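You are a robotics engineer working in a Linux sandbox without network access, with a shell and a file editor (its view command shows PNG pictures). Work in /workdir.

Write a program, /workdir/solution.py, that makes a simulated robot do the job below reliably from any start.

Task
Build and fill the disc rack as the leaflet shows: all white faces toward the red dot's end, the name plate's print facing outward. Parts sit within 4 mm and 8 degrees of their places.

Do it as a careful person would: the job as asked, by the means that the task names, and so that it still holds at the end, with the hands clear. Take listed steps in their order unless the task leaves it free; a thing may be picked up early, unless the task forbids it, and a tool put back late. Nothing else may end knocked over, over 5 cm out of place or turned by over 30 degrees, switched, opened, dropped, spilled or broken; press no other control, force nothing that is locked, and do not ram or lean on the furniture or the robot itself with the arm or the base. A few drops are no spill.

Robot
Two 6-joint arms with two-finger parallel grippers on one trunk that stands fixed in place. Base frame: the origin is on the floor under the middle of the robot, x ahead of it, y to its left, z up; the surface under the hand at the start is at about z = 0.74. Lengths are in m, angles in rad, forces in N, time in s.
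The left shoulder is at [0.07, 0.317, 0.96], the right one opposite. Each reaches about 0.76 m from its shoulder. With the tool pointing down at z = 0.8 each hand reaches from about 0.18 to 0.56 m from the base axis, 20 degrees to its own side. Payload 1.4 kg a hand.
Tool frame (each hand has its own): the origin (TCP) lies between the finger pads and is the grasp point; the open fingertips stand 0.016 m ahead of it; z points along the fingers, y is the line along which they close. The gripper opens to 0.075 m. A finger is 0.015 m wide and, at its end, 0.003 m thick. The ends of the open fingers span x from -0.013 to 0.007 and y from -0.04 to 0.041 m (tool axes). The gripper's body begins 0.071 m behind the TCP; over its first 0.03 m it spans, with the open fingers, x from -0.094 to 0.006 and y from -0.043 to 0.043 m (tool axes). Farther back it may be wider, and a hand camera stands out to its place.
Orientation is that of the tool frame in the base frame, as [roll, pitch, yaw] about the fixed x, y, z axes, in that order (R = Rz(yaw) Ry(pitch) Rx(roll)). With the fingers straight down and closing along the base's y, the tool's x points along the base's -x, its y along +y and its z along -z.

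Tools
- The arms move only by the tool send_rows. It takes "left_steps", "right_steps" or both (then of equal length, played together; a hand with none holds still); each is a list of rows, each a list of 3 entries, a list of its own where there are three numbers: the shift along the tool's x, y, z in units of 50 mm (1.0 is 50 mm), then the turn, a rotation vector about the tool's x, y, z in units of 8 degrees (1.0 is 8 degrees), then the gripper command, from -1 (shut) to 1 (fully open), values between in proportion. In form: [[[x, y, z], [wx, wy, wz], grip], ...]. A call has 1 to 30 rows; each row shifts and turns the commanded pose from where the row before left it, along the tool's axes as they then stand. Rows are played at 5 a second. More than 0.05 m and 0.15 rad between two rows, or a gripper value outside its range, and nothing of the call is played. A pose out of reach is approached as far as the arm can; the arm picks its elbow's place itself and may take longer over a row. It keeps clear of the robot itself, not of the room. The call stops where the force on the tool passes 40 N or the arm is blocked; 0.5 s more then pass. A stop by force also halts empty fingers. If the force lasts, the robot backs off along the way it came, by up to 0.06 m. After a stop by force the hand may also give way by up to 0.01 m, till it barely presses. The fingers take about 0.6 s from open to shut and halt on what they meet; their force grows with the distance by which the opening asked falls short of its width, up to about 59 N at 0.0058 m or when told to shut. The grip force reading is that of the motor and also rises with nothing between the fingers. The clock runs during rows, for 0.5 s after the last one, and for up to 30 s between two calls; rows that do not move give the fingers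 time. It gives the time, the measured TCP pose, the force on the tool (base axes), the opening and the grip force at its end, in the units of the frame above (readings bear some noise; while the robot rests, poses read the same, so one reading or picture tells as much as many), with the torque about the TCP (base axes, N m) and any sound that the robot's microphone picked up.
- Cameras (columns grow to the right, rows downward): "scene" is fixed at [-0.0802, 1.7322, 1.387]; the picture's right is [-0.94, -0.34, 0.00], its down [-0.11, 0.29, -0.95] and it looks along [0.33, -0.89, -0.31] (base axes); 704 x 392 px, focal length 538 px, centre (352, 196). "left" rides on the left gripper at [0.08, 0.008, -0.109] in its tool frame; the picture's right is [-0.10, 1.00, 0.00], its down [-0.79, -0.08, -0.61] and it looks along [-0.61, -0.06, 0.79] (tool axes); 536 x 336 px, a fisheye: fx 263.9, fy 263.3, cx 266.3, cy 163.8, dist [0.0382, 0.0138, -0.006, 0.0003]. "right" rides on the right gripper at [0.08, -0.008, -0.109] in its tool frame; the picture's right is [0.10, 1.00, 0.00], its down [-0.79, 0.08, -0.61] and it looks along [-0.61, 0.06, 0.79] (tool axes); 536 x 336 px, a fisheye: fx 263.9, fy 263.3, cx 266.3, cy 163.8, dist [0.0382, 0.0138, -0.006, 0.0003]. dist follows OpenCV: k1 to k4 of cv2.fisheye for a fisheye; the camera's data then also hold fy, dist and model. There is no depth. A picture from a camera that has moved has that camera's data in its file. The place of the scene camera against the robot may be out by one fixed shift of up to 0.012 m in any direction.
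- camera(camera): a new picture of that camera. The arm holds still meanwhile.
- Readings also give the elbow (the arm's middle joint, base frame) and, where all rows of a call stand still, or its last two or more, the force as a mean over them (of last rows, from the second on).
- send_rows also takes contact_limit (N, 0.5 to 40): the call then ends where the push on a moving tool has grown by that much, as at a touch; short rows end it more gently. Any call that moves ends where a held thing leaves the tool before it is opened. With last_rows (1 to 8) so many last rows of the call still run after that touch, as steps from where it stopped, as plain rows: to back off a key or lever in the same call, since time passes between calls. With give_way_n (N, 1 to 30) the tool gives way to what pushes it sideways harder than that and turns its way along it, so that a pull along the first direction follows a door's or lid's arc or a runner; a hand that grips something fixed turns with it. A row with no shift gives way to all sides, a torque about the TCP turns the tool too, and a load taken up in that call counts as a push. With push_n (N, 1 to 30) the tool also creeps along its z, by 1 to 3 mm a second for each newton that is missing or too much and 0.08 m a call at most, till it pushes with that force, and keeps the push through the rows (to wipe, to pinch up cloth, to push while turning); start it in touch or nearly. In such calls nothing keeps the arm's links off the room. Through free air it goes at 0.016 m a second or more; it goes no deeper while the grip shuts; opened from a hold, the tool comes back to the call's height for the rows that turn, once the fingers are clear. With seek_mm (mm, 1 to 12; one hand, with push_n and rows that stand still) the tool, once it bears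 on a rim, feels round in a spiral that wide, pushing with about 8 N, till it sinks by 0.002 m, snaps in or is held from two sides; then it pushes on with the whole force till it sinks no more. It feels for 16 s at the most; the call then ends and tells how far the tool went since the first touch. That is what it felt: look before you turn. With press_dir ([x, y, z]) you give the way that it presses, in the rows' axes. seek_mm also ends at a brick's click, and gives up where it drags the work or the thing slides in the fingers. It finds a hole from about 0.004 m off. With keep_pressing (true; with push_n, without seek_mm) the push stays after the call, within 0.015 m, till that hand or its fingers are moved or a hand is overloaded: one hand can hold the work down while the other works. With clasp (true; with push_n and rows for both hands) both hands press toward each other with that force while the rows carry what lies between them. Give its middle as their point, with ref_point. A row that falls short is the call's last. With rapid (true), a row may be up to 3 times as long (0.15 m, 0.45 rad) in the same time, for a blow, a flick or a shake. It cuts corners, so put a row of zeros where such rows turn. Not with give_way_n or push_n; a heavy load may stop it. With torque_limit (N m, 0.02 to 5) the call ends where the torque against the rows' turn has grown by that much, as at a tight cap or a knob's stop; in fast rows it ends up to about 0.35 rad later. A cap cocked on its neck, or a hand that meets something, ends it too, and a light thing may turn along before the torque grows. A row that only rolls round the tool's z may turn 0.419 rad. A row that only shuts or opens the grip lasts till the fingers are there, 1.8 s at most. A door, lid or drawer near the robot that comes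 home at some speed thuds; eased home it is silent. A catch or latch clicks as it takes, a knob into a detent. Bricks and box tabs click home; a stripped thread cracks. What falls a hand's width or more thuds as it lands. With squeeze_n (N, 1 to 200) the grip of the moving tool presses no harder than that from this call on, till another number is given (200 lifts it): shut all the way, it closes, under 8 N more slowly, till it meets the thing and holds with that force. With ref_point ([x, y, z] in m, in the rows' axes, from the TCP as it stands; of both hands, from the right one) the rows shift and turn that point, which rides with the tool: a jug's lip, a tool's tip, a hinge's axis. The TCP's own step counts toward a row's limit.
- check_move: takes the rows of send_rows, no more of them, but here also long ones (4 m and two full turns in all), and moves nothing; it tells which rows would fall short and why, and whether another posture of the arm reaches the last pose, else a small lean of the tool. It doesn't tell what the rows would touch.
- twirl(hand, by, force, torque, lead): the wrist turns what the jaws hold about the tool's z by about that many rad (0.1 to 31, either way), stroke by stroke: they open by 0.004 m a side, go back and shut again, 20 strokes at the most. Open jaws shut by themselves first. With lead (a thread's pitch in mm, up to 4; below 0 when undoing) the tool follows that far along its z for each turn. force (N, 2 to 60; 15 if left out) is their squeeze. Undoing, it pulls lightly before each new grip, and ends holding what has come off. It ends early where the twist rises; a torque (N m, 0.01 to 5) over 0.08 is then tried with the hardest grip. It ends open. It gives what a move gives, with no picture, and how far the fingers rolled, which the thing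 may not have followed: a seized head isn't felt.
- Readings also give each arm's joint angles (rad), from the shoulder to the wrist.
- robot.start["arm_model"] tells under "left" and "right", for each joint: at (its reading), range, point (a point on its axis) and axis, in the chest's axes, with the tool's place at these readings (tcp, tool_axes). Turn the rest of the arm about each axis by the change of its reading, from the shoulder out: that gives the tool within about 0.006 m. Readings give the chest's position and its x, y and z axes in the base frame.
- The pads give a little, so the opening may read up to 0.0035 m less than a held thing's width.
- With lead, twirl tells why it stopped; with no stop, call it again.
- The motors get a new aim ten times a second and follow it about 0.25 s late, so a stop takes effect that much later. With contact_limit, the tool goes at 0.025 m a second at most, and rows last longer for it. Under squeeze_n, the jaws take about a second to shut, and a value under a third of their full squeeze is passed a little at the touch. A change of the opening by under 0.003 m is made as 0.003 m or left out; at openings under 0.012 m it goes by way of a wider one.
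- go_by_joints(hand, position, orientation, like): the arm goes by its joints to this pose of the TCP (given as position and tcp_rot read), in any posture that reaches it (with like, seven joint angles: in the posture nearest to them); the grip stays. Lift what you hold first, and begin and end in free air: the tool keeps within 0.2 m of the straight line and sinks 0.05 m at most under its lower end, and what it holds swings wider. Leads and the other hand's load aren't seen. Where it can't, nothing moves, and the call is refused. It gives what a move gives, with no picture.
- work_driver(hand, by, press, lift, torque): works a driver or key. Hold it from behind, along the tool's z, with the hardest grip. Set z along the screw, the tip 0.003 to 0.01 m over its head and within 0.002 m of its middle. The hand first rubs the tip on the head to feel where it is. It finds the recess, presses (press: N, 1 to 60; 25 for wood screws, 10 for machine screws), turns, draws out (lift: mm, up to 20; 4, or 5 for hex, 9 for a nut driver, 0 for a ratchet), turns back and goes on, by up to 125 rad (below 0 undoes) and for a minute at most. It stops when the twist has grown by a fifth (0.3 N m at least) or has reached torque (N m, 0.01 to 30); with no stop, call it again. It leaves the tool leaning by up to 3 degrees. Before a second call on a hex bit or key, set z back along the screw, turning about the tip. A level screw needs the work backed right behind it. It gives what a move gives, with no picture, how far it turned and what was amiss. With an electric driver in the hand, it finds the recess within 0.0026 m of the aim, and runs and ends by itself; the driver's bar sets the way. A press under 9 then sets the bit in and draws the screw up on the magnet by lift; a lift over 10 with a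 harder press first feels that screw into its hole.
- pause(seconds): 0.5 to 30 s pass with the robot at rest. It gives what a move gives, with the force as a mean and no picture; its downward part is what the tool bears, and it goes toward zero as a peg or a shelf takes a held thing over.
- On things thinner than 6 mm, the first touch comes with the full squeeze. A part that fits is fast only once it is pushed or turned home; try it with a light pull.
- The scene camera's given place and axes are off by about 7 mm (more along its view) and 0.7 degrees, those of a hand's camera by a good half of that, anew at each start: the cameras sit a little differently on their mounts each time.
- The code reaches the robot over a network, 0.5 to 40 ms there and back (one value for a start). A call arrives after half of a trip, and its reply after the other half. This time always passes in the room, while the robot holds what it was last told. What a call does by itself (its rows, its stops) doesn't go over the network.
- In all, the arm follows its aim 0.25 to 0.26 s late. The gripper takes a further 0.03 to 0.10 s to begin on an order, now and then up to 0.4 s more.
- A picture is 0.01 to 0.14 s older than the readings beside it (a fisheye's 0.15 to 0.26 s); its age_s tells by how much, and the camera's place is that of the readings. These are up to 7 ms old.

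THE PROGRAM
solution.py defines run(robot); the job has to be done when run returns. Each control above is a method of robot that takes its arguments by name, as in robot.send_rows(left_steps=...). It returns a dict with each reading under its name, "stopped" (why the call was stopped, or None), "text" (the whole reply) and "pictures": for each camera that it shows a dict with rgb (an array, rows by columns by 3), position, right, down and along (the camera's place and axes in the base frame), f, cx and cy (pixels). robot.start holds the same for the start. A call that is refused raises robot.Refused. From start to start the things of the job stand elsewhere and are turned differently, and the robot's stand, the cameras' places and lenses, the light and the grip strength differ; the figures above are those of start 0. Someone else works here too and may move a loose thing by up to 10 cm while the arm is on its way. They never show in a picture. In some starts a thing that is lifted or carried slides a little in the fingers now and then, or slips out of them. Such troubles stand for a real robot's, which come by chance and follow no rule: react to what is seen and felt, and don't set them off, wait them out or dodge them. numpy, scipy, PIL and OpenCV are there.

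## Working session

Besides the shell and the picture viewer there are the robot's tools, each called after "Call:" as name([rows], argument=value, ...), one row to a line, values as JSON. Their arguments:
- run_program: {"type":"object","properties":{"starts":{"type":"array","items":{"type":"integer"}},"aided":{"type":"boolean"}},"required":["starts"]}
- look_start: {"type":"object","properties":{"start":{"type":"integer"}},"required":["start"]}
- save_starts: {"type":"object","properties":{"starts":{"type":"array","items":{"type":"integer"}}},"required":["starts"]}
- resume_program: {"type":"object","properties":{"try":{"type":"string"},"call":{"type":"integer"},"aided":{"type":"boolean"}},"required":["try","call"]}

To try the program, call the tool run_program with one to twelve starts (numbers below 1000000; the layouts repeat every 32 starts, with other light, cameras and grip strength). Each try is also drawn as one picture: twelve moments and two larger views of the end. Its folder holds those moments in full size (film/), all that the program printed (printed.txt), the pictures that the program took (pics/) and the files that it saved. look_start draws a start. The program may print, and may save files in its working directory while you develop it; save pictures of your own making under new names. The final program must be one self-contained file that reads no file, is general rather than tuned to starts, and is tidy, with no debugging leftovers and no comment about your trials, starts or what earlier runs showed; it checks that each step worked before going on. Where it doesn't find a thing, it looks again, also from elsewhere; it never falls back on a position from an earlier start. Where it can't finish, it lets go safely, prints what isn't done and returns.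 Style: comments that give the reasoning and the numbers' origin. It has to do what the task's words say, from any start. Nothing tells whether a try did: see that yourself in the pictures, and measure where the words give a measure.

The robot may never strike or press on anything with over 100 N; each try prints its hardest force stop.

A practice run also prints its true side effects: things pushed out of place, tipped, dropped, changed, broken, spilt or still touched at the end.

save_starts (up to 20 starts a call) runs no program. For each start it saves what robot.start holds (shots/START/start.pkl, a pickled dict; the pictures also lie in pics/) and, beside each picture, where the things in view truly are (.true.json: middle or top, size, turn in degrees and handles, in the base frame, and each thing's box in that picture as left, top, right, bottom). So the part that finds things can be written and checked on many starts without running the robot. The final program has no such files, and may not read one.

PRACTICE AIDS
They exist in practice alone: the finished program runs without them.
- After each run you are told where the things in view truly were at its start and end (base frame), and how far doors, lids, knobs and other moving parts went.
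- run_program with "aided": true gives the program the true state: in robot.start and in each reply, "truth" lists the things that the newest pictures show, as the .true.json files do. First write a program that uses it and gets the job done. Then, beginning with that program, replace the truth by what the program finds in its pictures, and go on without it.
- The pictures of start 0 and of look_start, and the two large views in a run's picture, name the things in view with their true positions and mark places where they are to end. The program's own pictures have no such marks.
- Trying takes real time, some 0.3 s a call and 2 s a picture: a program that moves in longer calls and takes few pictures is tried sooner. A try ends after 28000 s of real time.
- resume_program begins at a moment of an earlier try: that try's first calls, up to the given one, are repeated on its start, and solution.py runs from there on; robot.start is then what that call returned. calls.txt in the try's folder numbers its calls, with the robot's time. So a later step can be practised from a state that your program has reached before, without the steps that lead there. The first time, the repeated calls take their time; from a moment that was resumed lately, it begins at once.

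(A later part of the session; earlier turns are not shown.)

Call:
run_program(starts=[523,524,525,526,527,528,529,530,531,532,533])

```text
start 523: the program ran to its end; ended at 940 s after 793 calls; force stops 0; side effects: none; picture: runs/044_start523/film.png
truly, at the start (base frame, m): rack plinth middle [0.575, 0.28, 0.761], turned -90.0 degrees; rack rail middle [0.409, 0.293, 0.764], turned 66.0 degrees; divider middle [0.414, 0.612, 0.767], turned -102.0 degrees; divider middle [0.406, 0.577, 0.767], turned -102.0 degrees; divider middle [0.399, 0.542, 0.767], turned -102.0 degrees; divider middle [0.392, 0.507, 0.767], turned -102.0 degrees; divider middle [0.478, 0.599, 0.767], turned -102.0 degrees; divider middle [0.471, 0.564, 0.767], turned -102.0 degrees; divider middle [0.464, 0.529, 0.767], turned -102.0 degrees; name plate middle [0.52, 0.535, 0.761], turned -102.0 degrees; show disc middle [0.53, -0.122, 0.745], turned 171.0 degrees; show disc middle [0.394, -0.012, 0.745], turned -119.0 degrees; show disc middle [0.349, 0.125, 0.745], turned 92.0 degrees; show disc middle [0.439, 0.121, 0.745], turned -98.0 degrees; show disc middle [0.49, 0.019, 0.745], turned -103.0 degrees; show disc middle [0.414, -0.088, 0.745], turned 95.0 degrees
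truly, at the end (base frame, m): rack plinth middle [0.548, 0.28, 0.761], turned -90.0 degrees; rack rail middle [0.566, 0.28, 0.792], turned 90.0 degrees; divider middle [0.566, 0.26, 0.795], turned -90.0 degrees; divider middle [0.565, 0.241, 0.795], turned -90.0 degrees; divider middle [0.565, 0.222, 0.795], turned -90.0 degrees; name plate middle [0.506, 0.28, 0.774], turned -90.0 degrees; show disc middle [0.566, 0.231, 0.809], turned -180.0 degrees; show disc middle [0.565, 0.309, 0.809], turned 1.0 degrees; show disc middle [0.566, 0.329, 0.809], turned -180.0 degrees; show disc middle [0.566, 0.271, 0.809], turned -180.0 degrees; show disc middle [0.565, 0.25, 0.809], turned -180.0 degrees; show disc middle [0.566, 0.289, 0.809], turned -180.0 degrees; show disc middle [0.566, 0.212, 0.809], turned 0.0 degrees; show disc middle [0.566, 0.349, 0.809], turned 0.0 degrees; slotted block middle [0.454, 0.549, 0.748], turned -102.0 degrees
Trying again, as the rail does not show in its place.

start 524: the program ran to its end; ended at 832 s after 683 calls; force stops 0; side effects: none; picture: runs/044_start524/film.png
truly, at the start (base frame, m): rack plinth middle [0.48, 0.303, 0.761], turned 80.0 degrees; rack rail middle [0.308, 0.323, 0.764], turned 111.0 degrees; divider middle [0.287, 0.611, 0.767], turned -72.0 degrees; divider middle [0.298, 0.577, 0.767], turned -72.0 degrees; divider middle [0.309, 0.543, 0.767], turned -72.0 degrees; divider middle [0.321, 0.509, 0.767], turned -72.0 degrees; divider middle [0.35, 0.632, 0.767], turned -72.0 degrees; divider middle [0.361, 0.598, 0.767], turned -72.0 degrees; divider middle [0.372, 0.563, 0.767], turned -72.0 degrees; name plate middle [0.418, 0.597, 0.761], turned -72.0 degrees; show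 disc middle [0.298, 0.103, 0.745], turned 24.0 degrees; show disc middle [0.304, 0.023, 0.745], turned -116.0 degrees; show disc middle [0.22, 0.025, 0.745], turned 149.0 degrees; show disc middle [0.422, 0.101, 0.745], turned -117.0 degrees; show disc middle [0.449, 0.014, 0.745], turned -95.0 degrees; show disc middle [0.639, 0.001, 0.745], turned -42.0 degrees
truly, at the end (base frame, m): rack plinth middle [0.48, 0.303, 0.761], turned 80.0 degrees; rack rail middle [0.462, 0.306, 0.792], turned 80.0 degrees; divider middle [0.462, 0.306, 0.795], turned -100.0 degrees; divider middle [0.466, 0.325, 0.795], turned -100.0 degrees; divider middle [0.469, 0.344, 0.795], turned -100.0 degrees; divider middle [0.473, 0.363, 0.795], turned -100.0 degrees; name plate middle [0.522, 0.295, 0.774], turned 80.0 degrees; show disc middle [0.457, 0.277, 0.809], turned 170.0 degrees; show disc middle [0.454, 0.258, 0.809], turned -10.0 degrees; show disc middle [0.449, 0.238, 0.809], turned 170.0 degrees; show disc middle [0.464, 0.316, 0.809], turned -10.0 degrees; show disc middle [0.467, 0.334, 0.809], turned -10.0 degrees; show disc middle [0.474, 0.374, 0.809], turned 170.0 degrees; show disc middle [0.471, 0.353, 0.809], turned -10.0 degrees; show disc middle [0.461, 0.297, 0.809], turned 170.0 degrees; slotted block middle [0.354, 0.576, 0.748], turned -72.0 degrees

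start 525: the program ran to its end; ended at 913 s after 706 calls; force stops 0; side effects: none; picture: runs/044_start525/film.png
truly, at the start (base frame, m): rack plinth middle [0.655, 0.172, 0.761], turned -92.0 degrees; rack rail middle [0.444, 0.154, 0.764], turned 32.0 degrees; divider middle [0.383, 0.406, 0.767], turned -74.0 degrees; divider middle [0.393, 0.372, 0.767], turned -74.0 degrees; divider middle [0.402, 0.337, 0.767], turned -74.0 degrees; divider middle [0.412, 0.302, 0.767], turned -74.0 degrees; divider middle [0.447, 0.424, 0.767], turned -74.0 degrees; divider middle [0.456, 0.389, 0.767], turned -74.0 degrees; divider middle [0.466, 0.355, 0.767], turned -74.0 degrees; name plate middle [0.513, 0.386, 0.761], turned -74.0 degrees; show disc middle [0.37, -0.012, 0.745], turned -114.0 degrees; show disc middle [0.504, -0.102, 0.745], turned -58.0 degrees; show disc middle [0.414, -0.278, 0.745], turned -141.0 degrees; show disc middle [0.489, 0.031, 0.745], turned -70.0 degrees; show disc middle [0.628, -0.107, 0.745], turned -64.0 degrees; show disc middle [0.573, -0.334, 0.745], turned 57.0 degrees
truly, at the end (base frame, m): rack plinth middle [0.478, 0.118, 0.761], turned -91.0 degrees; rack rail middle [0.495, 0.118, 0.792], turned 89.0 degrees; divider middle [0.496, 0.176, 0.795], turned -91.0 degrees; divider middle [0.496, 0.157, 0.795], turned -91.0 degrees; divider middle [0.496, 0.137, 0.795], turned -91.0 degrees; divider middle [0.495, 0.117, 0.795], turned -91.0 degrees; name plate middle [0.436, 0.118, 0.774], turned -91.0 degrees; show disc middle [0.496, 0.166, 0.809], turned -1.0 degrees; show disc middle [0.495, 0.108, 0.809], turned 179.0 degrees; show disc middle [0.495, 0.128, 0.809], turned -1.0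 degrees; show disc middle [0.496, 0.186, 0.809], turned 179.0 degrees; show disc middle [0.495, 0.068, 0.809], turned 179.0 degrees; show disc middle [0.494, 0.049, 0.809], turned 179.0 degrees; show disc middle [0.496, 0.147, 0.809], turned 179.0 degrees; show disc middle [0.495, 0.088, 0.809], turned -2.0 degrees; slotted block middle [0.448, 0.368, 0.748], turned -74.0 degrees

start 526: the program ran to its end; ended at 942 s after 785 calls; force stops 0; side effects: none; picture: runs/044_start526/film.png
truly, at the start (base frame, m): rack plinth middle [0.508, 0.211, 0.761], turned -107.0 degrees; rack rail middle [0.298, 0.272, 0.764], turned -107.0 degrees; divider middle [0.357, 0.576, 0.767], turned -72.0 degrees; divider middle [0.368, 0.542, 0.767], turned -72.0 degrees; divider middle [0.379, 0.507, 0.767], turned -72.0 degrees; divider middle [0.39, 0.473, 0.767], turned -72.0 degrees; divider middle [0.42, 0.596, 0.767], turned -72.0 degrees; divider middle [0.431, 0.562, 0.767], turned -72.0 degrees; divider middle [0.442, 0.528, 0.767], turned -72.0 degrees; name plate middle [0.488, 0.562, 0.761], turned -72.0 degrees; show disc middle [0.542, -0.117, 0.745], turned 65.0 degrees; show disc middle [0.34, 0.011, 0.745], turned -73.0 degrees; show disc middle [0.354, -0.209, 0.745], turned -52.0 degrees; show disc middle [0.421, 0.017, 0.745], turned -91.0 degrees; show disc middle [0.36, -0.088, 0.745], turned -63.0 degrees; show disc middle [0.313, 0.085, 0.745], turned -137.0 degrees
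truly, at the end (base frame, m): rack plinth middle [0.508, 0.211, 0.761], turned -107.0 degrees; rack rail middle [0.525, 0.205, 0.792], turned -107.0 degrees; divider middle [0.542, 0.261, 0.795], turned -107.0 degrees; divider middle [0.537, 0.242, 0.795], turned -107.0 degrees; divider middle [0.531, 0.224, 0.795], turned -107.0 degrees; name plate middle [0.468, 0.223, 0.774], turned -107.0 degrees; show disc middle [0.511, 0.158, 0.809], turned 163.0 degrees; show disc middle [0.54, 0.252, 0.809], turned 163.0 degrees; show disc middle [0.528, 0.214, 0.809], turned -17.0 degrees; show disc middle [0.523, 0.197, 0.809], turned 163.0 degrees; show disc middle [0.534, 0.233, 0.809], turned 163.0 degrees; show disc middle [0.545, 0.271, 0.809], turned -17.0 degrees; show disc middle [0.506, 0.139, 0.809], turned 163.0 degrees; show disc middle [0.517, 0.178, 0.809], turned -17.0 degrees; slotted block middle [0.424, 0.541, 0.748], turned -72.0 degrees
Trying again, as the divider no. 7 does not go in.
Trying again, as the disc no. 2 does not show in its place.

start 527: the program ran to its end; ended at 929 s after 732 calls; force stops 0; side effects: none; picture: runs/044_start527/film.png
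truly, at the start (base frame, m): rack plinth middle [0.52, 0.16, 0.761], turned -94.0 degrees; rack rail middle [0.317, 0.266, 0.764], turned -129.0 degrees; divider middle [0.487, 0.488, 0.767], turned -105.0 degrees; divider middle [0.477, 0.453, 0.767], turned -105.0 degrees; divider middle [0.468, 0.419, 0.767], turned -105.0 degrees; divider middle [0.458, 0.384, 0.767], turned -105.0 degrees; divider middle [0.55, 0.471, 0.767], turned -105.0 degrees; divider middle [0.541, 0.436, 0.767], turned -105.0 degrees; divider middle [0.531, 0.401, 0.767], turned -105.0 degrees; name plate middle [0.588, 0.405, 0.761], turned -105.0 degrees; show disc middle [0.411, -0.092, 0.745], turned -164.0 degrees; show disc middle [0.288, -0.067, 0.745], turned -67.0 degrees; show disc middle [0.401, -0.302, 0.745], turned -9.0 degrees; show disc middle [0.503, -0.037, 0.745], turned -100.0 degrees; show disc middle [0.43, -0.192, 0.745], turned -60.0 degrees; show disc middle [0.516, -0.256, 0.745], turned 26.0 degrees
truly, at the end (base frame, m): rack plinth middle [0.52, 0.16, 0.761], turned -94.0 degrees; rack rail middle [0.538, 0.158, 0.792], turned -94.0 degrees; divider middle [0.542, 0.217, 0.795], turned -94.0 degrees; divider middle [0.54, 0.197, 0.795], turned -94.0 degrees; divider middle [0.539, 0.178, 0.795], turned -94.0 degrees; divider middle [0.538, 0.158, 0.795], turned -94.0 degrees; divider middle [0.537, 0.139, 0.795], turned -94.0 degrees; name plate middle [0.478, 0.163, 0.774], turned -94.0 degrees; show disc middle [0.541, 0.207, 0.809], turned -3.0 degrees; show disc middle [0.543, 0.226, 0.809], turned 176.0 degrees; show disc middle [0.539, 0.169, 0.809], turned 176.0 degrees; show disc middle [0.537, 0.149, 0.809], turned 176.0 degrees; show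 disc middle [0.54, 0.187, 0.809], turned 176.0 degrees; show disc middle [0.534, 0.11, 0.809], turned 176.0 degrees; show disc middle [0.535, 0.129, 0.809], turned 176.0 degrees; show disc middle [0.533, 0.089, 0.809], turned -4.0 degrees
Trying again, as the rail is not where it was.

start 528: the program ran to its end; ended at 982 s after 793 calls; force stops 0; side effects: none; picture: runs/044_start528/film.png
truly, at the start (base frame, m): rack plinth middle [0.493, 0.187, 0.761], turned -104.0 degrees; rack rail middle [0.295, 0.197, 0.764], turned 118.0 degrees; divider middle [0.323, 0.502, 0.767], turned -79.0 degrees; divider middle [0.33, 0.467, 0.767], turned -79.0 degrees; divider middle [0.337, 0.432, 0.767], turned -79.0 degrees; divider middle [0.343, 0.396, 0.767], turned -79.0 degrees; divider middle [0.388, 0.515, 0.767], turned -79.0 degrees; divider middle [0.395, 0.479, 0.767], turned -79.0 degrees; divider middle [0.401, 0.444, 0.767], turned -79.0 degrees; name plate middle [0.451, 0.472, 0.761], turned -79.0 degrees; show disc middle [0.465, -0.233, 0.745], turned -78.0 degrees; show disc middle [0.391, -0.113, 0.745], turned -84.0 degrees; show disc middle [0.299, -0.212, 0.745], turned 0.0 degrees; show disc middle [0.491, -0.012, 0.745], turned -106.0 degrees; show disc middle [0.536, -0.125, 0.745], turned -89.0 degrees; show disc middle [0.275, 0.005, 0.745], turned -35.0 degrees
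truly, at the end (base frame, m): rack plinth middle [0.493, 0.187, 0.761], turned -104.0 degrees; rack rail middle [0.51, 0.183, 0.792], turned 76.0 degrees; divider middle [0.509, 0.183, 0.795], turned -104.0 degrees; divider middle [0.505, 0.164, 0.795], turned -104.0 degrees; divider middle [0.5, 0.145, 0.795], turned -104.0 degrees; divider middle [0.496, 0.126, 0.795], turned -104.0 degrees; name plate middle [0.452, 0.198, 0.774], turned -104.0 degrees; show disc middle [0.503, 0.155, 0.809], turned -14.0 degrees; show disc middle [0.511, 0.192, 0.809], turned 166.0 degrees; show disc middle [0.521, 0.23, 0.809], turned -14.0 degrees; show disc middle [0.507, 0.174, 0.809], turned 166.0 degrees; show disc middle [0.498, 0.136, 0.809], turned 166.0 degrees; show disc middle [0.526, 0.25, 0.809], turned -14.0 degrees; show disc middle [0.493, 0.117, 0.809], turned 166.0 degrees; show disc middle [0.517, 0.212, 0.809], turned 166.0 degrees; slotted block middle [0.385, 0.459, 0.748], turned -79.0 degrees
Trying again, as no free place is known for the rail.

start 529: the program ran to its end; ended at 1039 s after 796 calls; force stops 0; side effects: none; picture: runs/044_start529/film.png
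truly, at the start (base frame, m): rack plinth middle [0.458, 0.109, 0.761], turned -75.0 degrees; rack rail middle [0.296, 0.402, 0.764], turned 75.0 degrees; divider middle [0.445, 0.451, 0.767], turned -99.0 degrees; divider middle [0.44, 0.415, 0.767], turned -99.0 degrees; divider middle [0.434, 0.38, 0.767], turned -99.0 degrees; divider middle [0.429, 0.344, 0.767], turned -99.0 degrees; divider middle [0.511, 0.441, 0.767], turned -99.0 degrees; divider middle [0.505, 0.405, 0.767], turned -99.0 degrees; divider middle [0.5, 0.37, 0.767], turned -99.0 degrees; name plate middle [0.556, 0.379, 0.761], turned -99.0 degrees; show disc middle [0.199, -0.059, 0.745], turned 95.0 degrees; show disc middle [0.371, -0.147, 0.745], turned -76.0 degrees; show disc middle [0.213, -0.193, 0.745], turned -143.0 degrees; show disc middle [0.442, -0.099, 0.745], turned -91.0 degrees; show disc middle [0.463, -0.178, 0.745], turned -68.0 degrees; show disc middle [0.333, -0.308, 0.745], turned 98.0 degrees
truly, at the end (base frame, m): rack plinth middle [0.458, 0.109, 0.761], turned -75.0 degrees; rack rail middle [0.475, 0.113, 0.792], turned 105.0 degrees; divider middle [0.46, 0.17, 0.795], turned -75.0 degrees; divider middle [0.465, 0.151, 0.795], turned -76.0 degrees; divider middle [0.47, 0.132, 0.795], turned -75.0 degrees; divider middle [0.475, 0.113, 0.795], turned -76.0 degrees; divider middle [0.48, 0.094, 0.795], turned -75.0 degrees; divider middle [0.485, 0.075, 0.795], turned -75.0 degrees; divider middle [0.49, 0.056, 0.795], turned -75.0 degrees; name plate middle [0.418, 0.098, 0.774], turned -76.0 degrees; show disc middle [0.458, 0.18, 0.809], turned 15.0 degrees; show disc middle [0.468, 0.142, 0.809], turned -165.0 degrees; show disc middle [0.462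, 0.16, 0.809], turned -165.0 degrees; show disc middle [0.473, 0.123, 0.809], turned -165.0 degrees; show disc middle [0.483, 0.084, 0.809], turned -165.0 degrees; show disc middle [0.478, 0.103, 0.809], turned -165.0 degrees

start 530: the program ran to its end; ended at 1324 s after 901 calls; force stops 0; side effects: none; picture: runs/044_start530/film.png
truly, at the start (base frame, m): rack plinth middle [0.625, -0.082, 0.761], turned 46.0 degrees; rack rail middle [0.445, -0.042, 0.764], turned -136.0 degrees; divider middle [0.6, 0.188, 0.767], turned -136.0 degrees; divider middle [0.574, 0.163, 0.767], turned -136.0 degrees; divider middle [0.548, 0.138, 0.767], turned -136.0 degrees; divider middle [0.522, 0.113, 0.767], turned -136.0 degrees; divider middle [0.646, 0.14, 0.767], turned -136.0 degrees; divider middle [0.62, 0.115, 0.767], turned -136.0 degrees; divider middle [0.594, 0.09, 0.767], turned -136.0 degrees; name plate middle [0.644, 0.064, 0.761], turned -136.0 degrees; show disc middle [0.286, -0.388, 0.745], turned -125.0 degrees; show disc middle [0.247, -0.232, 0.745], turned -151.0 degrees; show disc middle [0.261, -0.029, 0.745], turned 28.0 degrees; show disc middle [0.436, -0.153, 0.745], turned -134.0 degrees; show disc middle [0.354, -0.343, 0.745], turned -159.0 degrees; show disc middle [0.514, -0.416, 0.745], turned -131.0 degrees
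truly, at the end (base frame, m): rack plinth middle [0.402, -0.028, 0.761], turned 46.0 degrees; rack rail middle [0.389, -0.016, 0.792], turned -134.0 degrees; divider middle [0.347, -0.057, 0.795], turned -134.0 degrees; divider middle [0.361, -0.043, 0.795], turned -134.0 degrees; divider middle [0.375, -0.029, 0.795], turned -134.0 degrees; divider middle [0.389, -0.016, 0.795], turned -135.0 degrees; divider middle [0.403, -0.002, 0.795], turned -134.0 degrees; divider middle [0.416, 0.013, 0.795], turned -134.0 degrees; divider middle [0.429, 0.026, 0.795], turned -134.0 degrees; name plate middle [0.432, -0.058, 0.774], turned 46.0 degrees; show disc middle [0.41, 0.006, 0.809], turned 136.0 degrees; show disc middle [0.368, -0.036, 0.809], turned 136.0 degrees; show disc middle [0.341, -0.064, 0.809], turned 136.0 degrees; show disc middle [0.354, -0.05, 0.809], turned -44.0 degrees; show disc middle [0.423, 0.02, 0.809], turned -44.0 degrees; show disc middle [0.437, 0.034, 0.809], turned 136.0 degrees
Trying again, as the disc no. 7 is not where it was.
Trying again, as the disc no. 7 is not where it was.
Trying again, as the disc no. 3 is not where it was.
Trying again, as the disc no. 3 is not where it was.
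Trying again, as the disc no. 3 is not where it was.
Trying again, as the disc no. 3 is not where it was.

start 531: the program ran to its end; ended at 798 s after 639 calls; force stops 0; side effects: none; picture: runs/044_start531/film.png
truly, at the start (base frame, m): rack plinth middle [0.565, 0.103, 0.761], turned 90.0 degrees; rack rail middle [0.456, 0.19, 0.764], turned -93.0 degrees; divider middle [0.411, 0.463, 0.767], turned -88.0 degrees; divider middle [0.413, 0.427, 0.767], turned -88.0 degrees; divider middle [0.414, 0.391, 0.767], turned -88.0 degrees; divider middle [0.415, 0.355, 0.767], turned -88.0 degrees; divider middle [0.477, 0.465, 0.767], turned -88.0 degrees; divider middle [0.479, 0.429, 0.767], turned -88.0 degrees; divider middle [0.48, 0.393, 0.767], turned -88.0 degrees; name plate middle [0.533, 0.413, 0.761], turned -88.0 degrees; show disc middle [0.369, 0.177, 0.745], turned 155.0 degrees; show disc middle [0.419, -0.13, 0.745], turned -66.0 degrees; show disc middle [0.604, -0.257, 0.745], turned 139.0 degrees; show disc middle [0.378, 0.021, 0.745], turned -85.0 degrees; show disc middle [0.488, -0.129, 0.745], turned -88.0 degrees; show disc middle [0.267, -0.142, 0.745], turned 160.0 degrees
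truly, at the end (base frame, m): rack plinth middle [0.464, 0.101, 0.761], turned 90.0 degrees; rack rail middle [0.446, 0.101, 0.792], turned -90.0 degrees; divider middle [0.446, 0.101, 0.795], turned -90.0 degrees; divider middle [0.446, 0.121, 0.795], turned -90.0 degrees; divider middle [0.445, 0.14, 0.795], turned -90.0 degrees; divider middle [0.446, 0.159, 0.795], turned -90.0 degrees; name plate middle [0.506, 0.101, 0.774], turned 90.0 degrees; show disc middle [0.446, 0.072, 0.809], turned 0.0 degrees; show disc middle [0.445, 0.092, 0.809], turned 0.0 degrees; show disc middle [0.446, 0.15, 0.809], turned 0.0 degrees; show disc middle [0.446, 0.052, 0.809], turned 0.0 degrees; show disc middle [0.446, 0.112, 0.809], turned 0.0 degrees; show disc middle [0.446, 0.032, 0.809], turned 180.0 degrees; show disc middle [0.446, 0.131, 0.809], turned 0.0 degrees; show disc middle [0.446, 0.17, 0.809], turned 0.0 degrees; slotted block middle [0.466, 0.411, 0.748], turned -88.0 degrees

start 532: the program ran to its end; ended at 895 s after 665 calls; force stops 0; side effects: none; picture: runs/044_start532/film.png
truly, at the start (base frame, m): rack plinth middle [0.603, 0.171, 0.761], turned -97.0 degrees; rack rail middle [0.41, 0.155, 0.764], turned -45.0 degrees; divider middle [0.424, 0.483, 0.767], turned -84.0 degrees; divider middle [0.427, 0.448, 0.767], turned -84.0 degrees; divider middle [0.431, 0.412, 0.767], turned -84.0 degrees; divider middle [0.434, 0.376, 0.767], turned -84.0 degrees; divider middle [0.489, 0.49, 0.767], turned -84.0 degrees; divider middle [0.493, 0.454, 0.767], turned -84.0 degrees; divider middle [0.496, 0.418, 0.767], turned -84.0 degrees; name plate middle [0.548, 0.442, 0.761], turned -84.0 degrees; show disc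 middle [0.37, 0.009, 0.745], turned -151.0 degrees; show disc middle [0.424, -0.072, 0.745], turned -114.0 degrees; show disc middle [0.63, -0.147, 0.745], turned 2.0 degrees; show disc middle [0.507, -0.024, 0.745], turned -84.0 degrees; show disc middle [0.482, -0.142, 0.745], turned -97.0 degrees; show disc middle [0.725, -0.068, 0.745], turned 173.0 degrees
truly, at the end (base frame, m): rack plinth middle [0.506, 0.185, 0.761], turned -97.0 degrees; rack rail middle [0.523, 0.183, 0.792], turned -97.0 degrees; divider middle [0.53, 0.241, 0.795], turned -97.0 degrees; divider middle [0.528, 0.221, 0.795], turned -97.0 degrees; divider middle [0.526, 0.202, 0.795], turned -97.0 degrees; name plate middle [0.464, 0.189, 0.774], turned -97.0 degrees; show disc middle [0.532, 0.251, 0.809], turned 173.0 degrees; show disc middle [0.526, 0.213, 0.809], turned 173.0 degrees; show disc middle [0.517, 0.134, 0.809], turned 173.0 degrees; show disc middle [0.522, 0.174, 0.809], turned 173.0 degrees; show disc middle [0.524, 0.192, 0.809], turned 173.0 degrees; show disc middle [0.515, 0.115, 0.809], turned 173.0 degrees; show disc middle [0.519, 0.154, 0.809], turned 173.0 degrees; show disc middle [0.529, 0.232, 0.809], turned 173.0 degrees; slotted block middle [0.481, 0.435, 0.748], turned -84.0 degrees

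start 533: the program ran to its end; ended at 888 s after 717 calls; force stops 0; side effects: none; picture: runs/044_start533/film.png
truly, at the start (base frame, m): rack plinth middle [0.498, 0.107, 0.761], turned 89.0 degrees; rack rail middle [0.318, 0.184, 0.764], turned -99.0 degrees; divider middle [0.441, 0.512, 0.767], turned -120.0 degrees; divider middle [0.423, 0.481, 0.767], turned -120.0 degrees; divider middle [0.405, 0.449, 0.767], turned -120.0 degrees; divider middle [0.388, 0.418, 0.767], turned -120.0 degrees; divider middle [0.498, 0.479, 0.767], turned -120.0 degrees; divider middle [0.481, 0.448, 0.767], turned -120.0 degrees; divider middle [0.463, 0.417, 0.767], turned -120.0 degrees; name plate middle [0.519, 0.405, 0.761], turned -120.0 degrees; show disc middle [0.617, -0.234, 0.745], turned 177.0 degrees; show disc middle [0.359, -0.033, 0.745], turned -126.0 degrees; show disc middle [0.395, -0.196, 0.745], turned 151.0 degrees; show disc middle [0.418, -0.107, 0.745], turned -109.0 degrees; show disc middle [0.513, -0.208, 0.745], turned -108.0 degrees; show disc middle [0.606, -0.164, 0.745], turned -30.0 degrees
truly, at the end (base frame, m): rack plinth middle [0.493, 0.107, 0.761], turned 90.0 degrees; rack rail middle [0.475, 0.108, 0.792], turned -90.0 degrees; divider middle [0.475, 0.166, 0.795], turned -90.0 degrees; name plate middle [0.535, 0.107, 0.774], turned 90.0 degrees; show disc middle [0.475, 0.177, 0.809], turned -1.0 degrees; show disc middle [0.475, 0.04, 0.809], turned -1.0 degrees; show disc middle [0.474, 0.078, 0.809], turned -1.0 degrees; show disc middle [0.474, 0.06, 0.809], turned 0.0 degrees; show disc middle [0.475, 0.117, 0.809], turned -1.0 degrees; show disc middle [0.475, 0.156, 0.809], turned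 180.0 degrees; show disc middle [0.475, 0.098, 0.809], turned -1.0 degrees; show disc middle [0.475, 0.137, 0.809], turned 0.0 degrees; slotted block middle [0.46, 0.439, 0.748], turned -120.0 degrees
```

```bash
cd /workdir/dev && cat fin.py && python3 fin.py 044
```

```text
import sys,glob,cv2,numpy as np
from dbg import mont
ims=[]
for d in sorted(glob.glob(f'/workdir/runs/{sys.argv[1]}*')):
    p=sorted(glob.glob(d+'/pics/*.png')+glob.glob(d+'/pics/*.jpg'))[-int(sys.argv[2]) if len(sys.argv)>2 else -1]
    im=cv2.resize(cv2.imread(p),(804,504),interpolation=cv2.INTER_CUBIC); cv2.putText(im,d[14:]+' '+p.split('/')[-1],(5,495),0,.7,(0,255,255),2); ims.append(im)
mont(ims,3)
```

View /workdir/v/m.png

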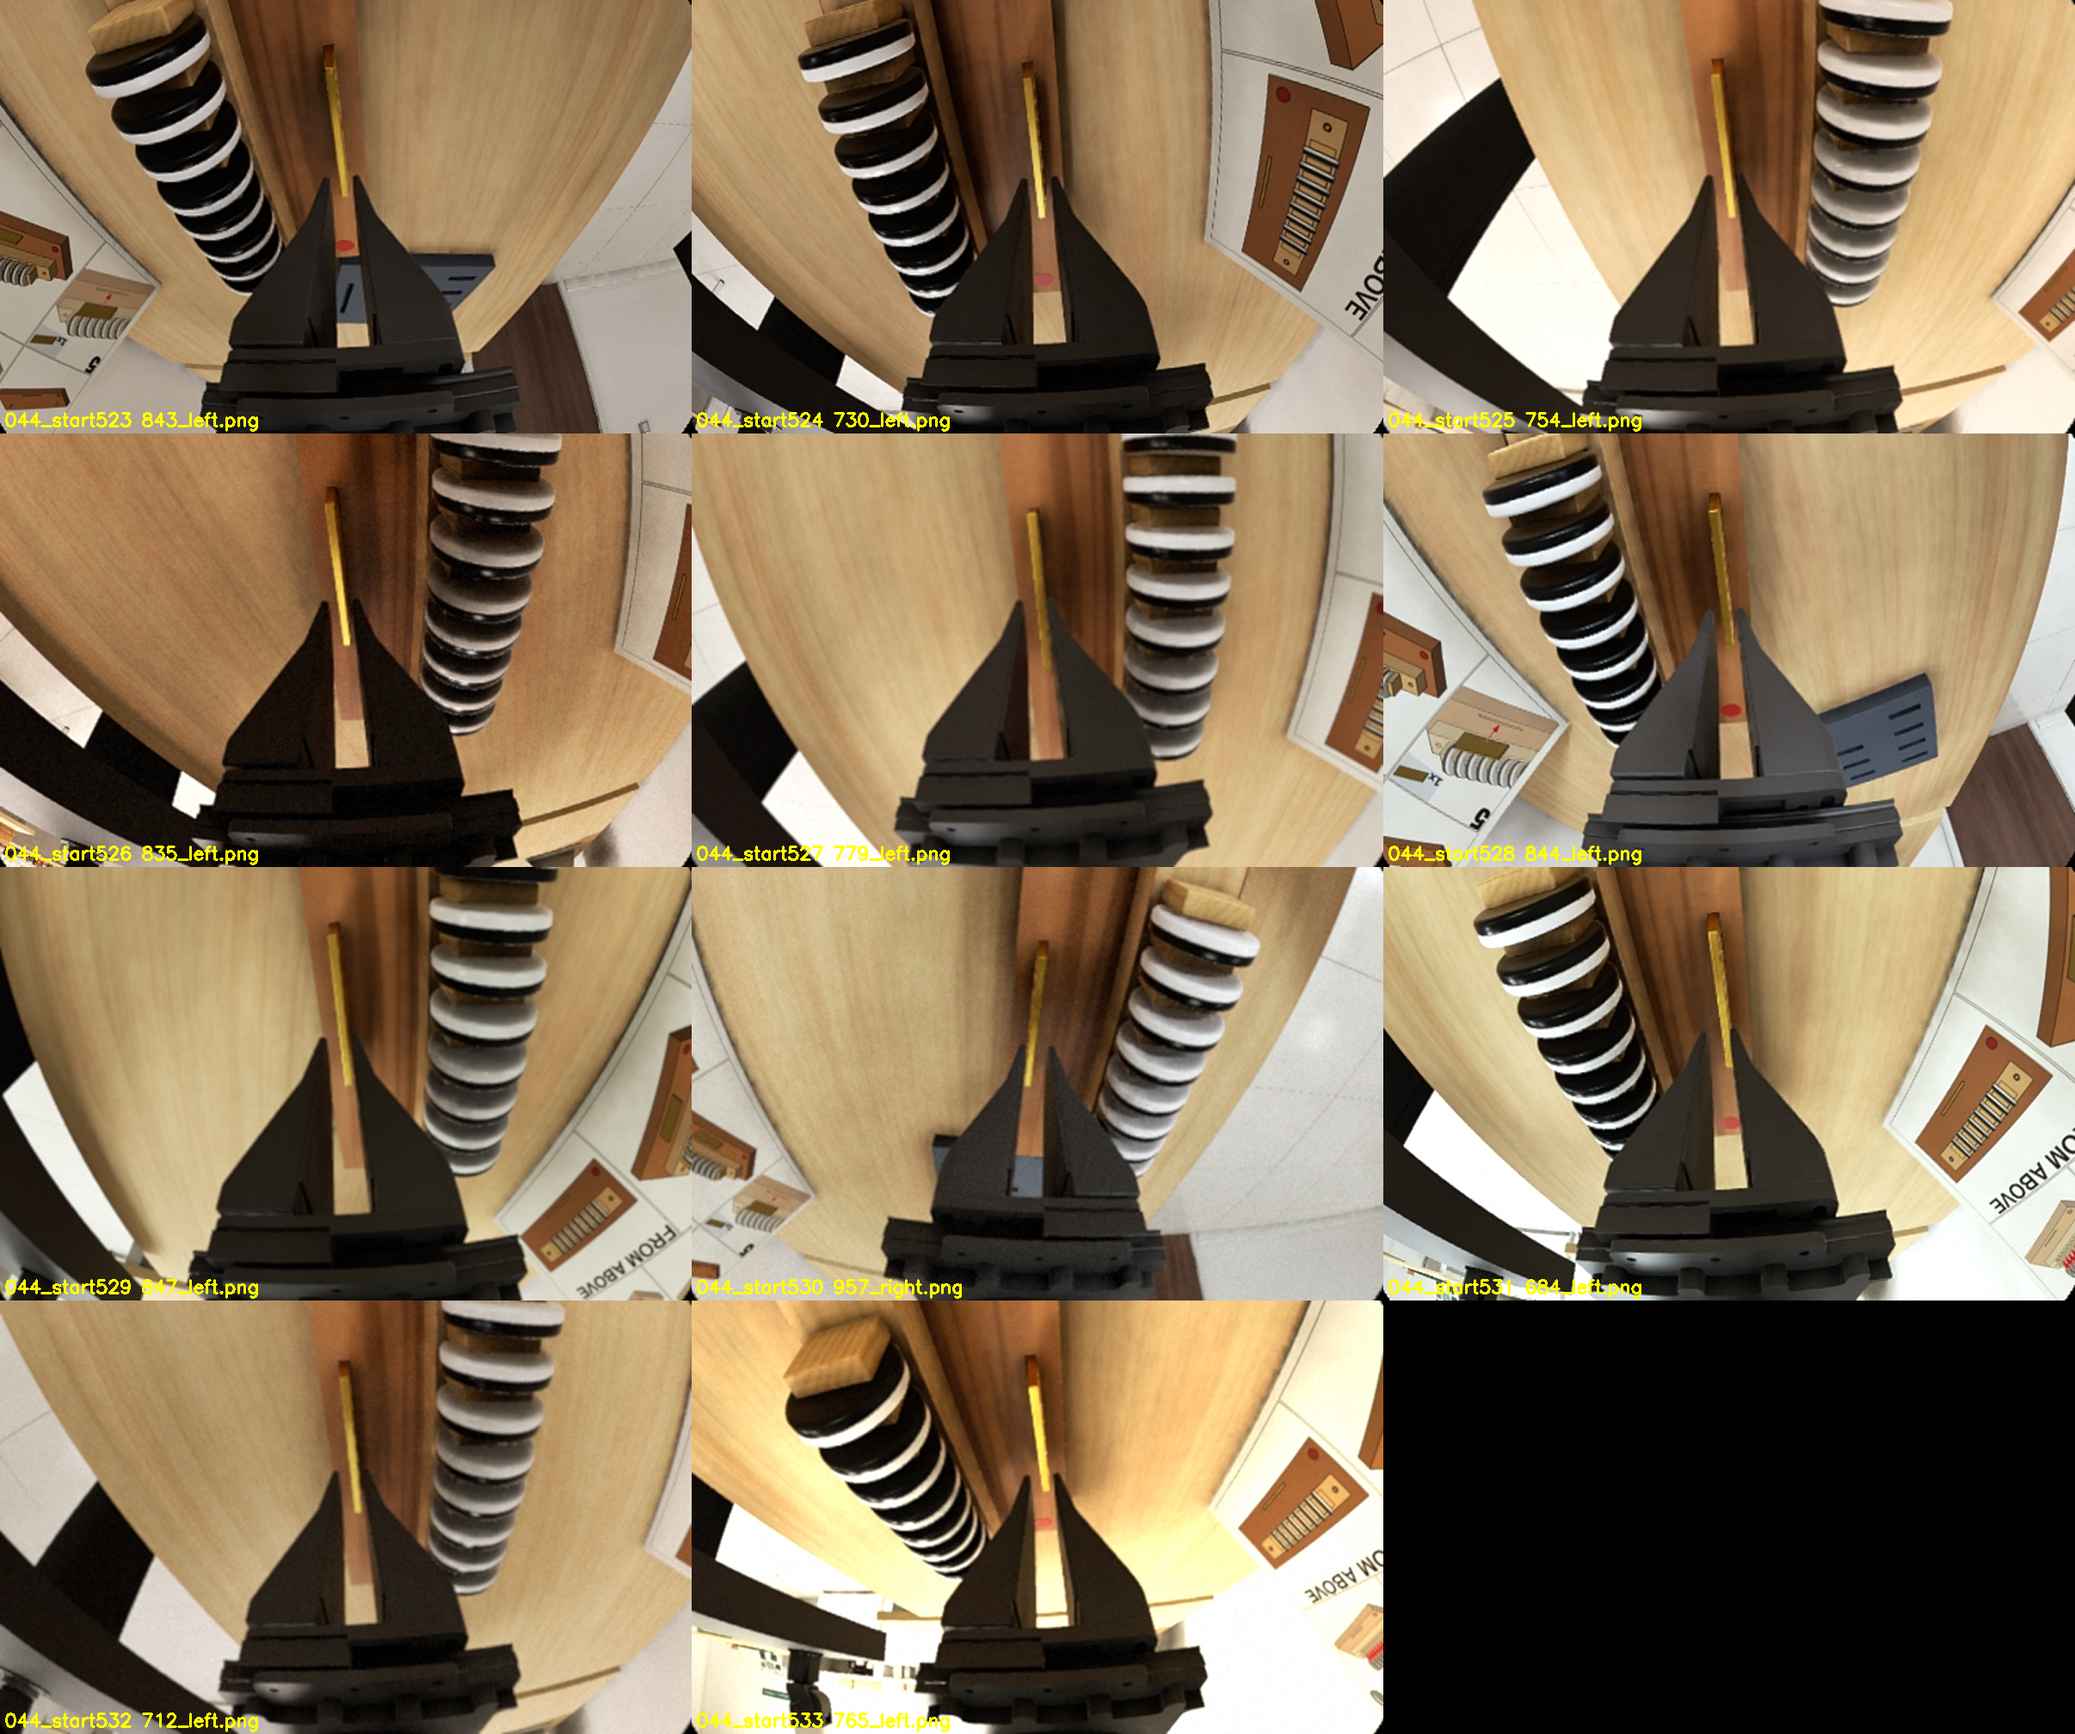

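View /workdir/runs/044_start530/film.png

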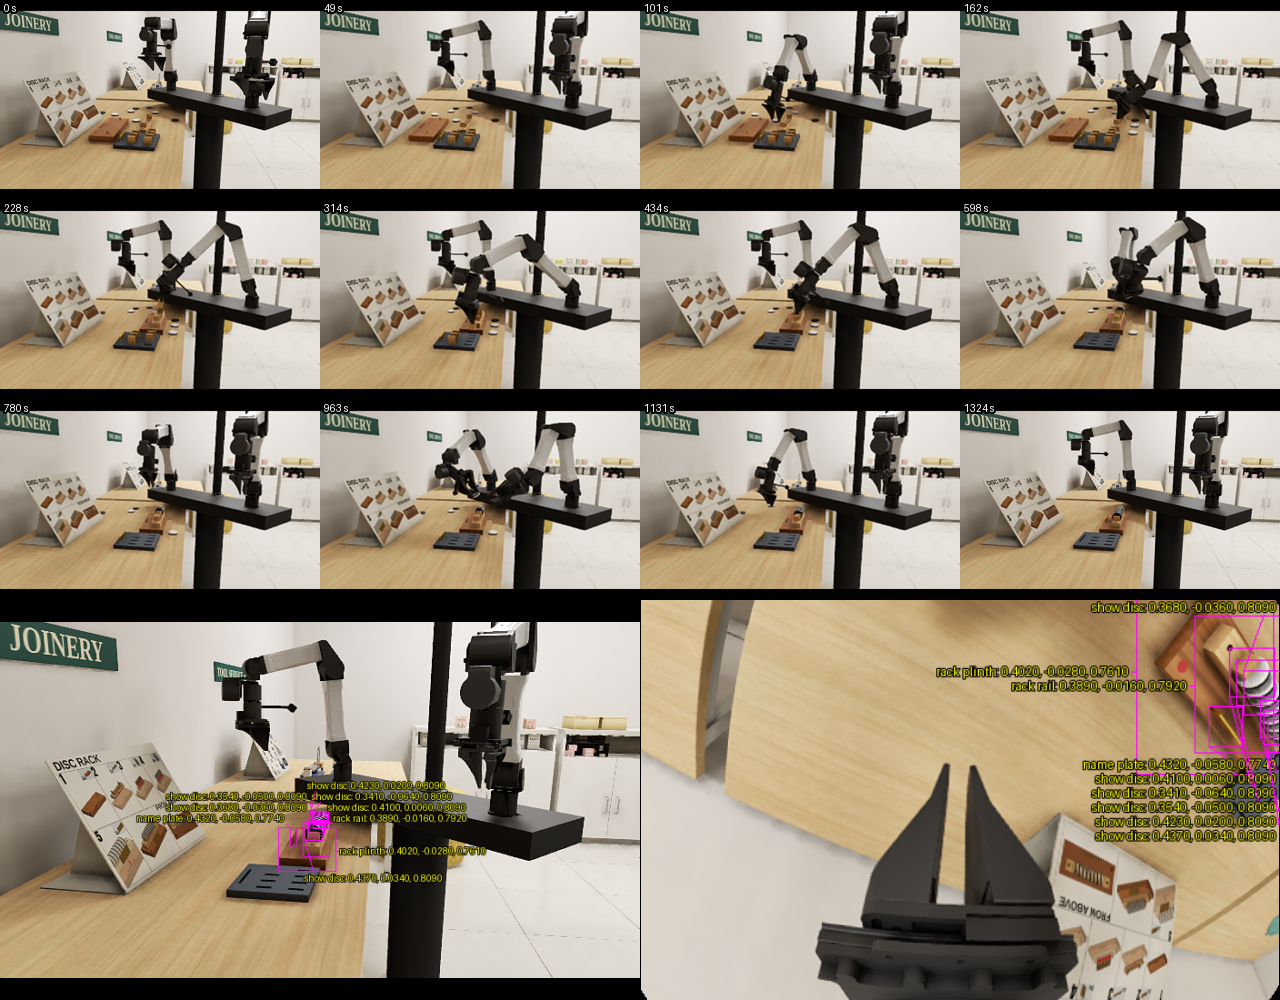

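```bash
cd /workdir && ls runs/044_start529 runs/044_start529/film && ls src && grep -n "is not where it was" solution.py && grep -n "Trying again" solution.py
```

```text
runs/044_start529:
calls.txt
film
film.png
pics
printed.txt
solution.py

runs/044_start529/film:
00_0s.png
01_59s.png
02_98s.png
03_140s.png
04_203s.png
05_253s.png
06_352s.png
07_435s.png
08_609s.png
09_835s.png
10_928s.png
11_1039s.png
10_geometry.py
20_shapes.py
30_belief.py
40_vision.py
45_parts.py
50_arm.py
55_plan.py
60_job.py
90_dev.py
1656:            raise Setback(f"the {root.name} is not where it was")
1947:                    print(f"Trying again, as {setback}.")
```

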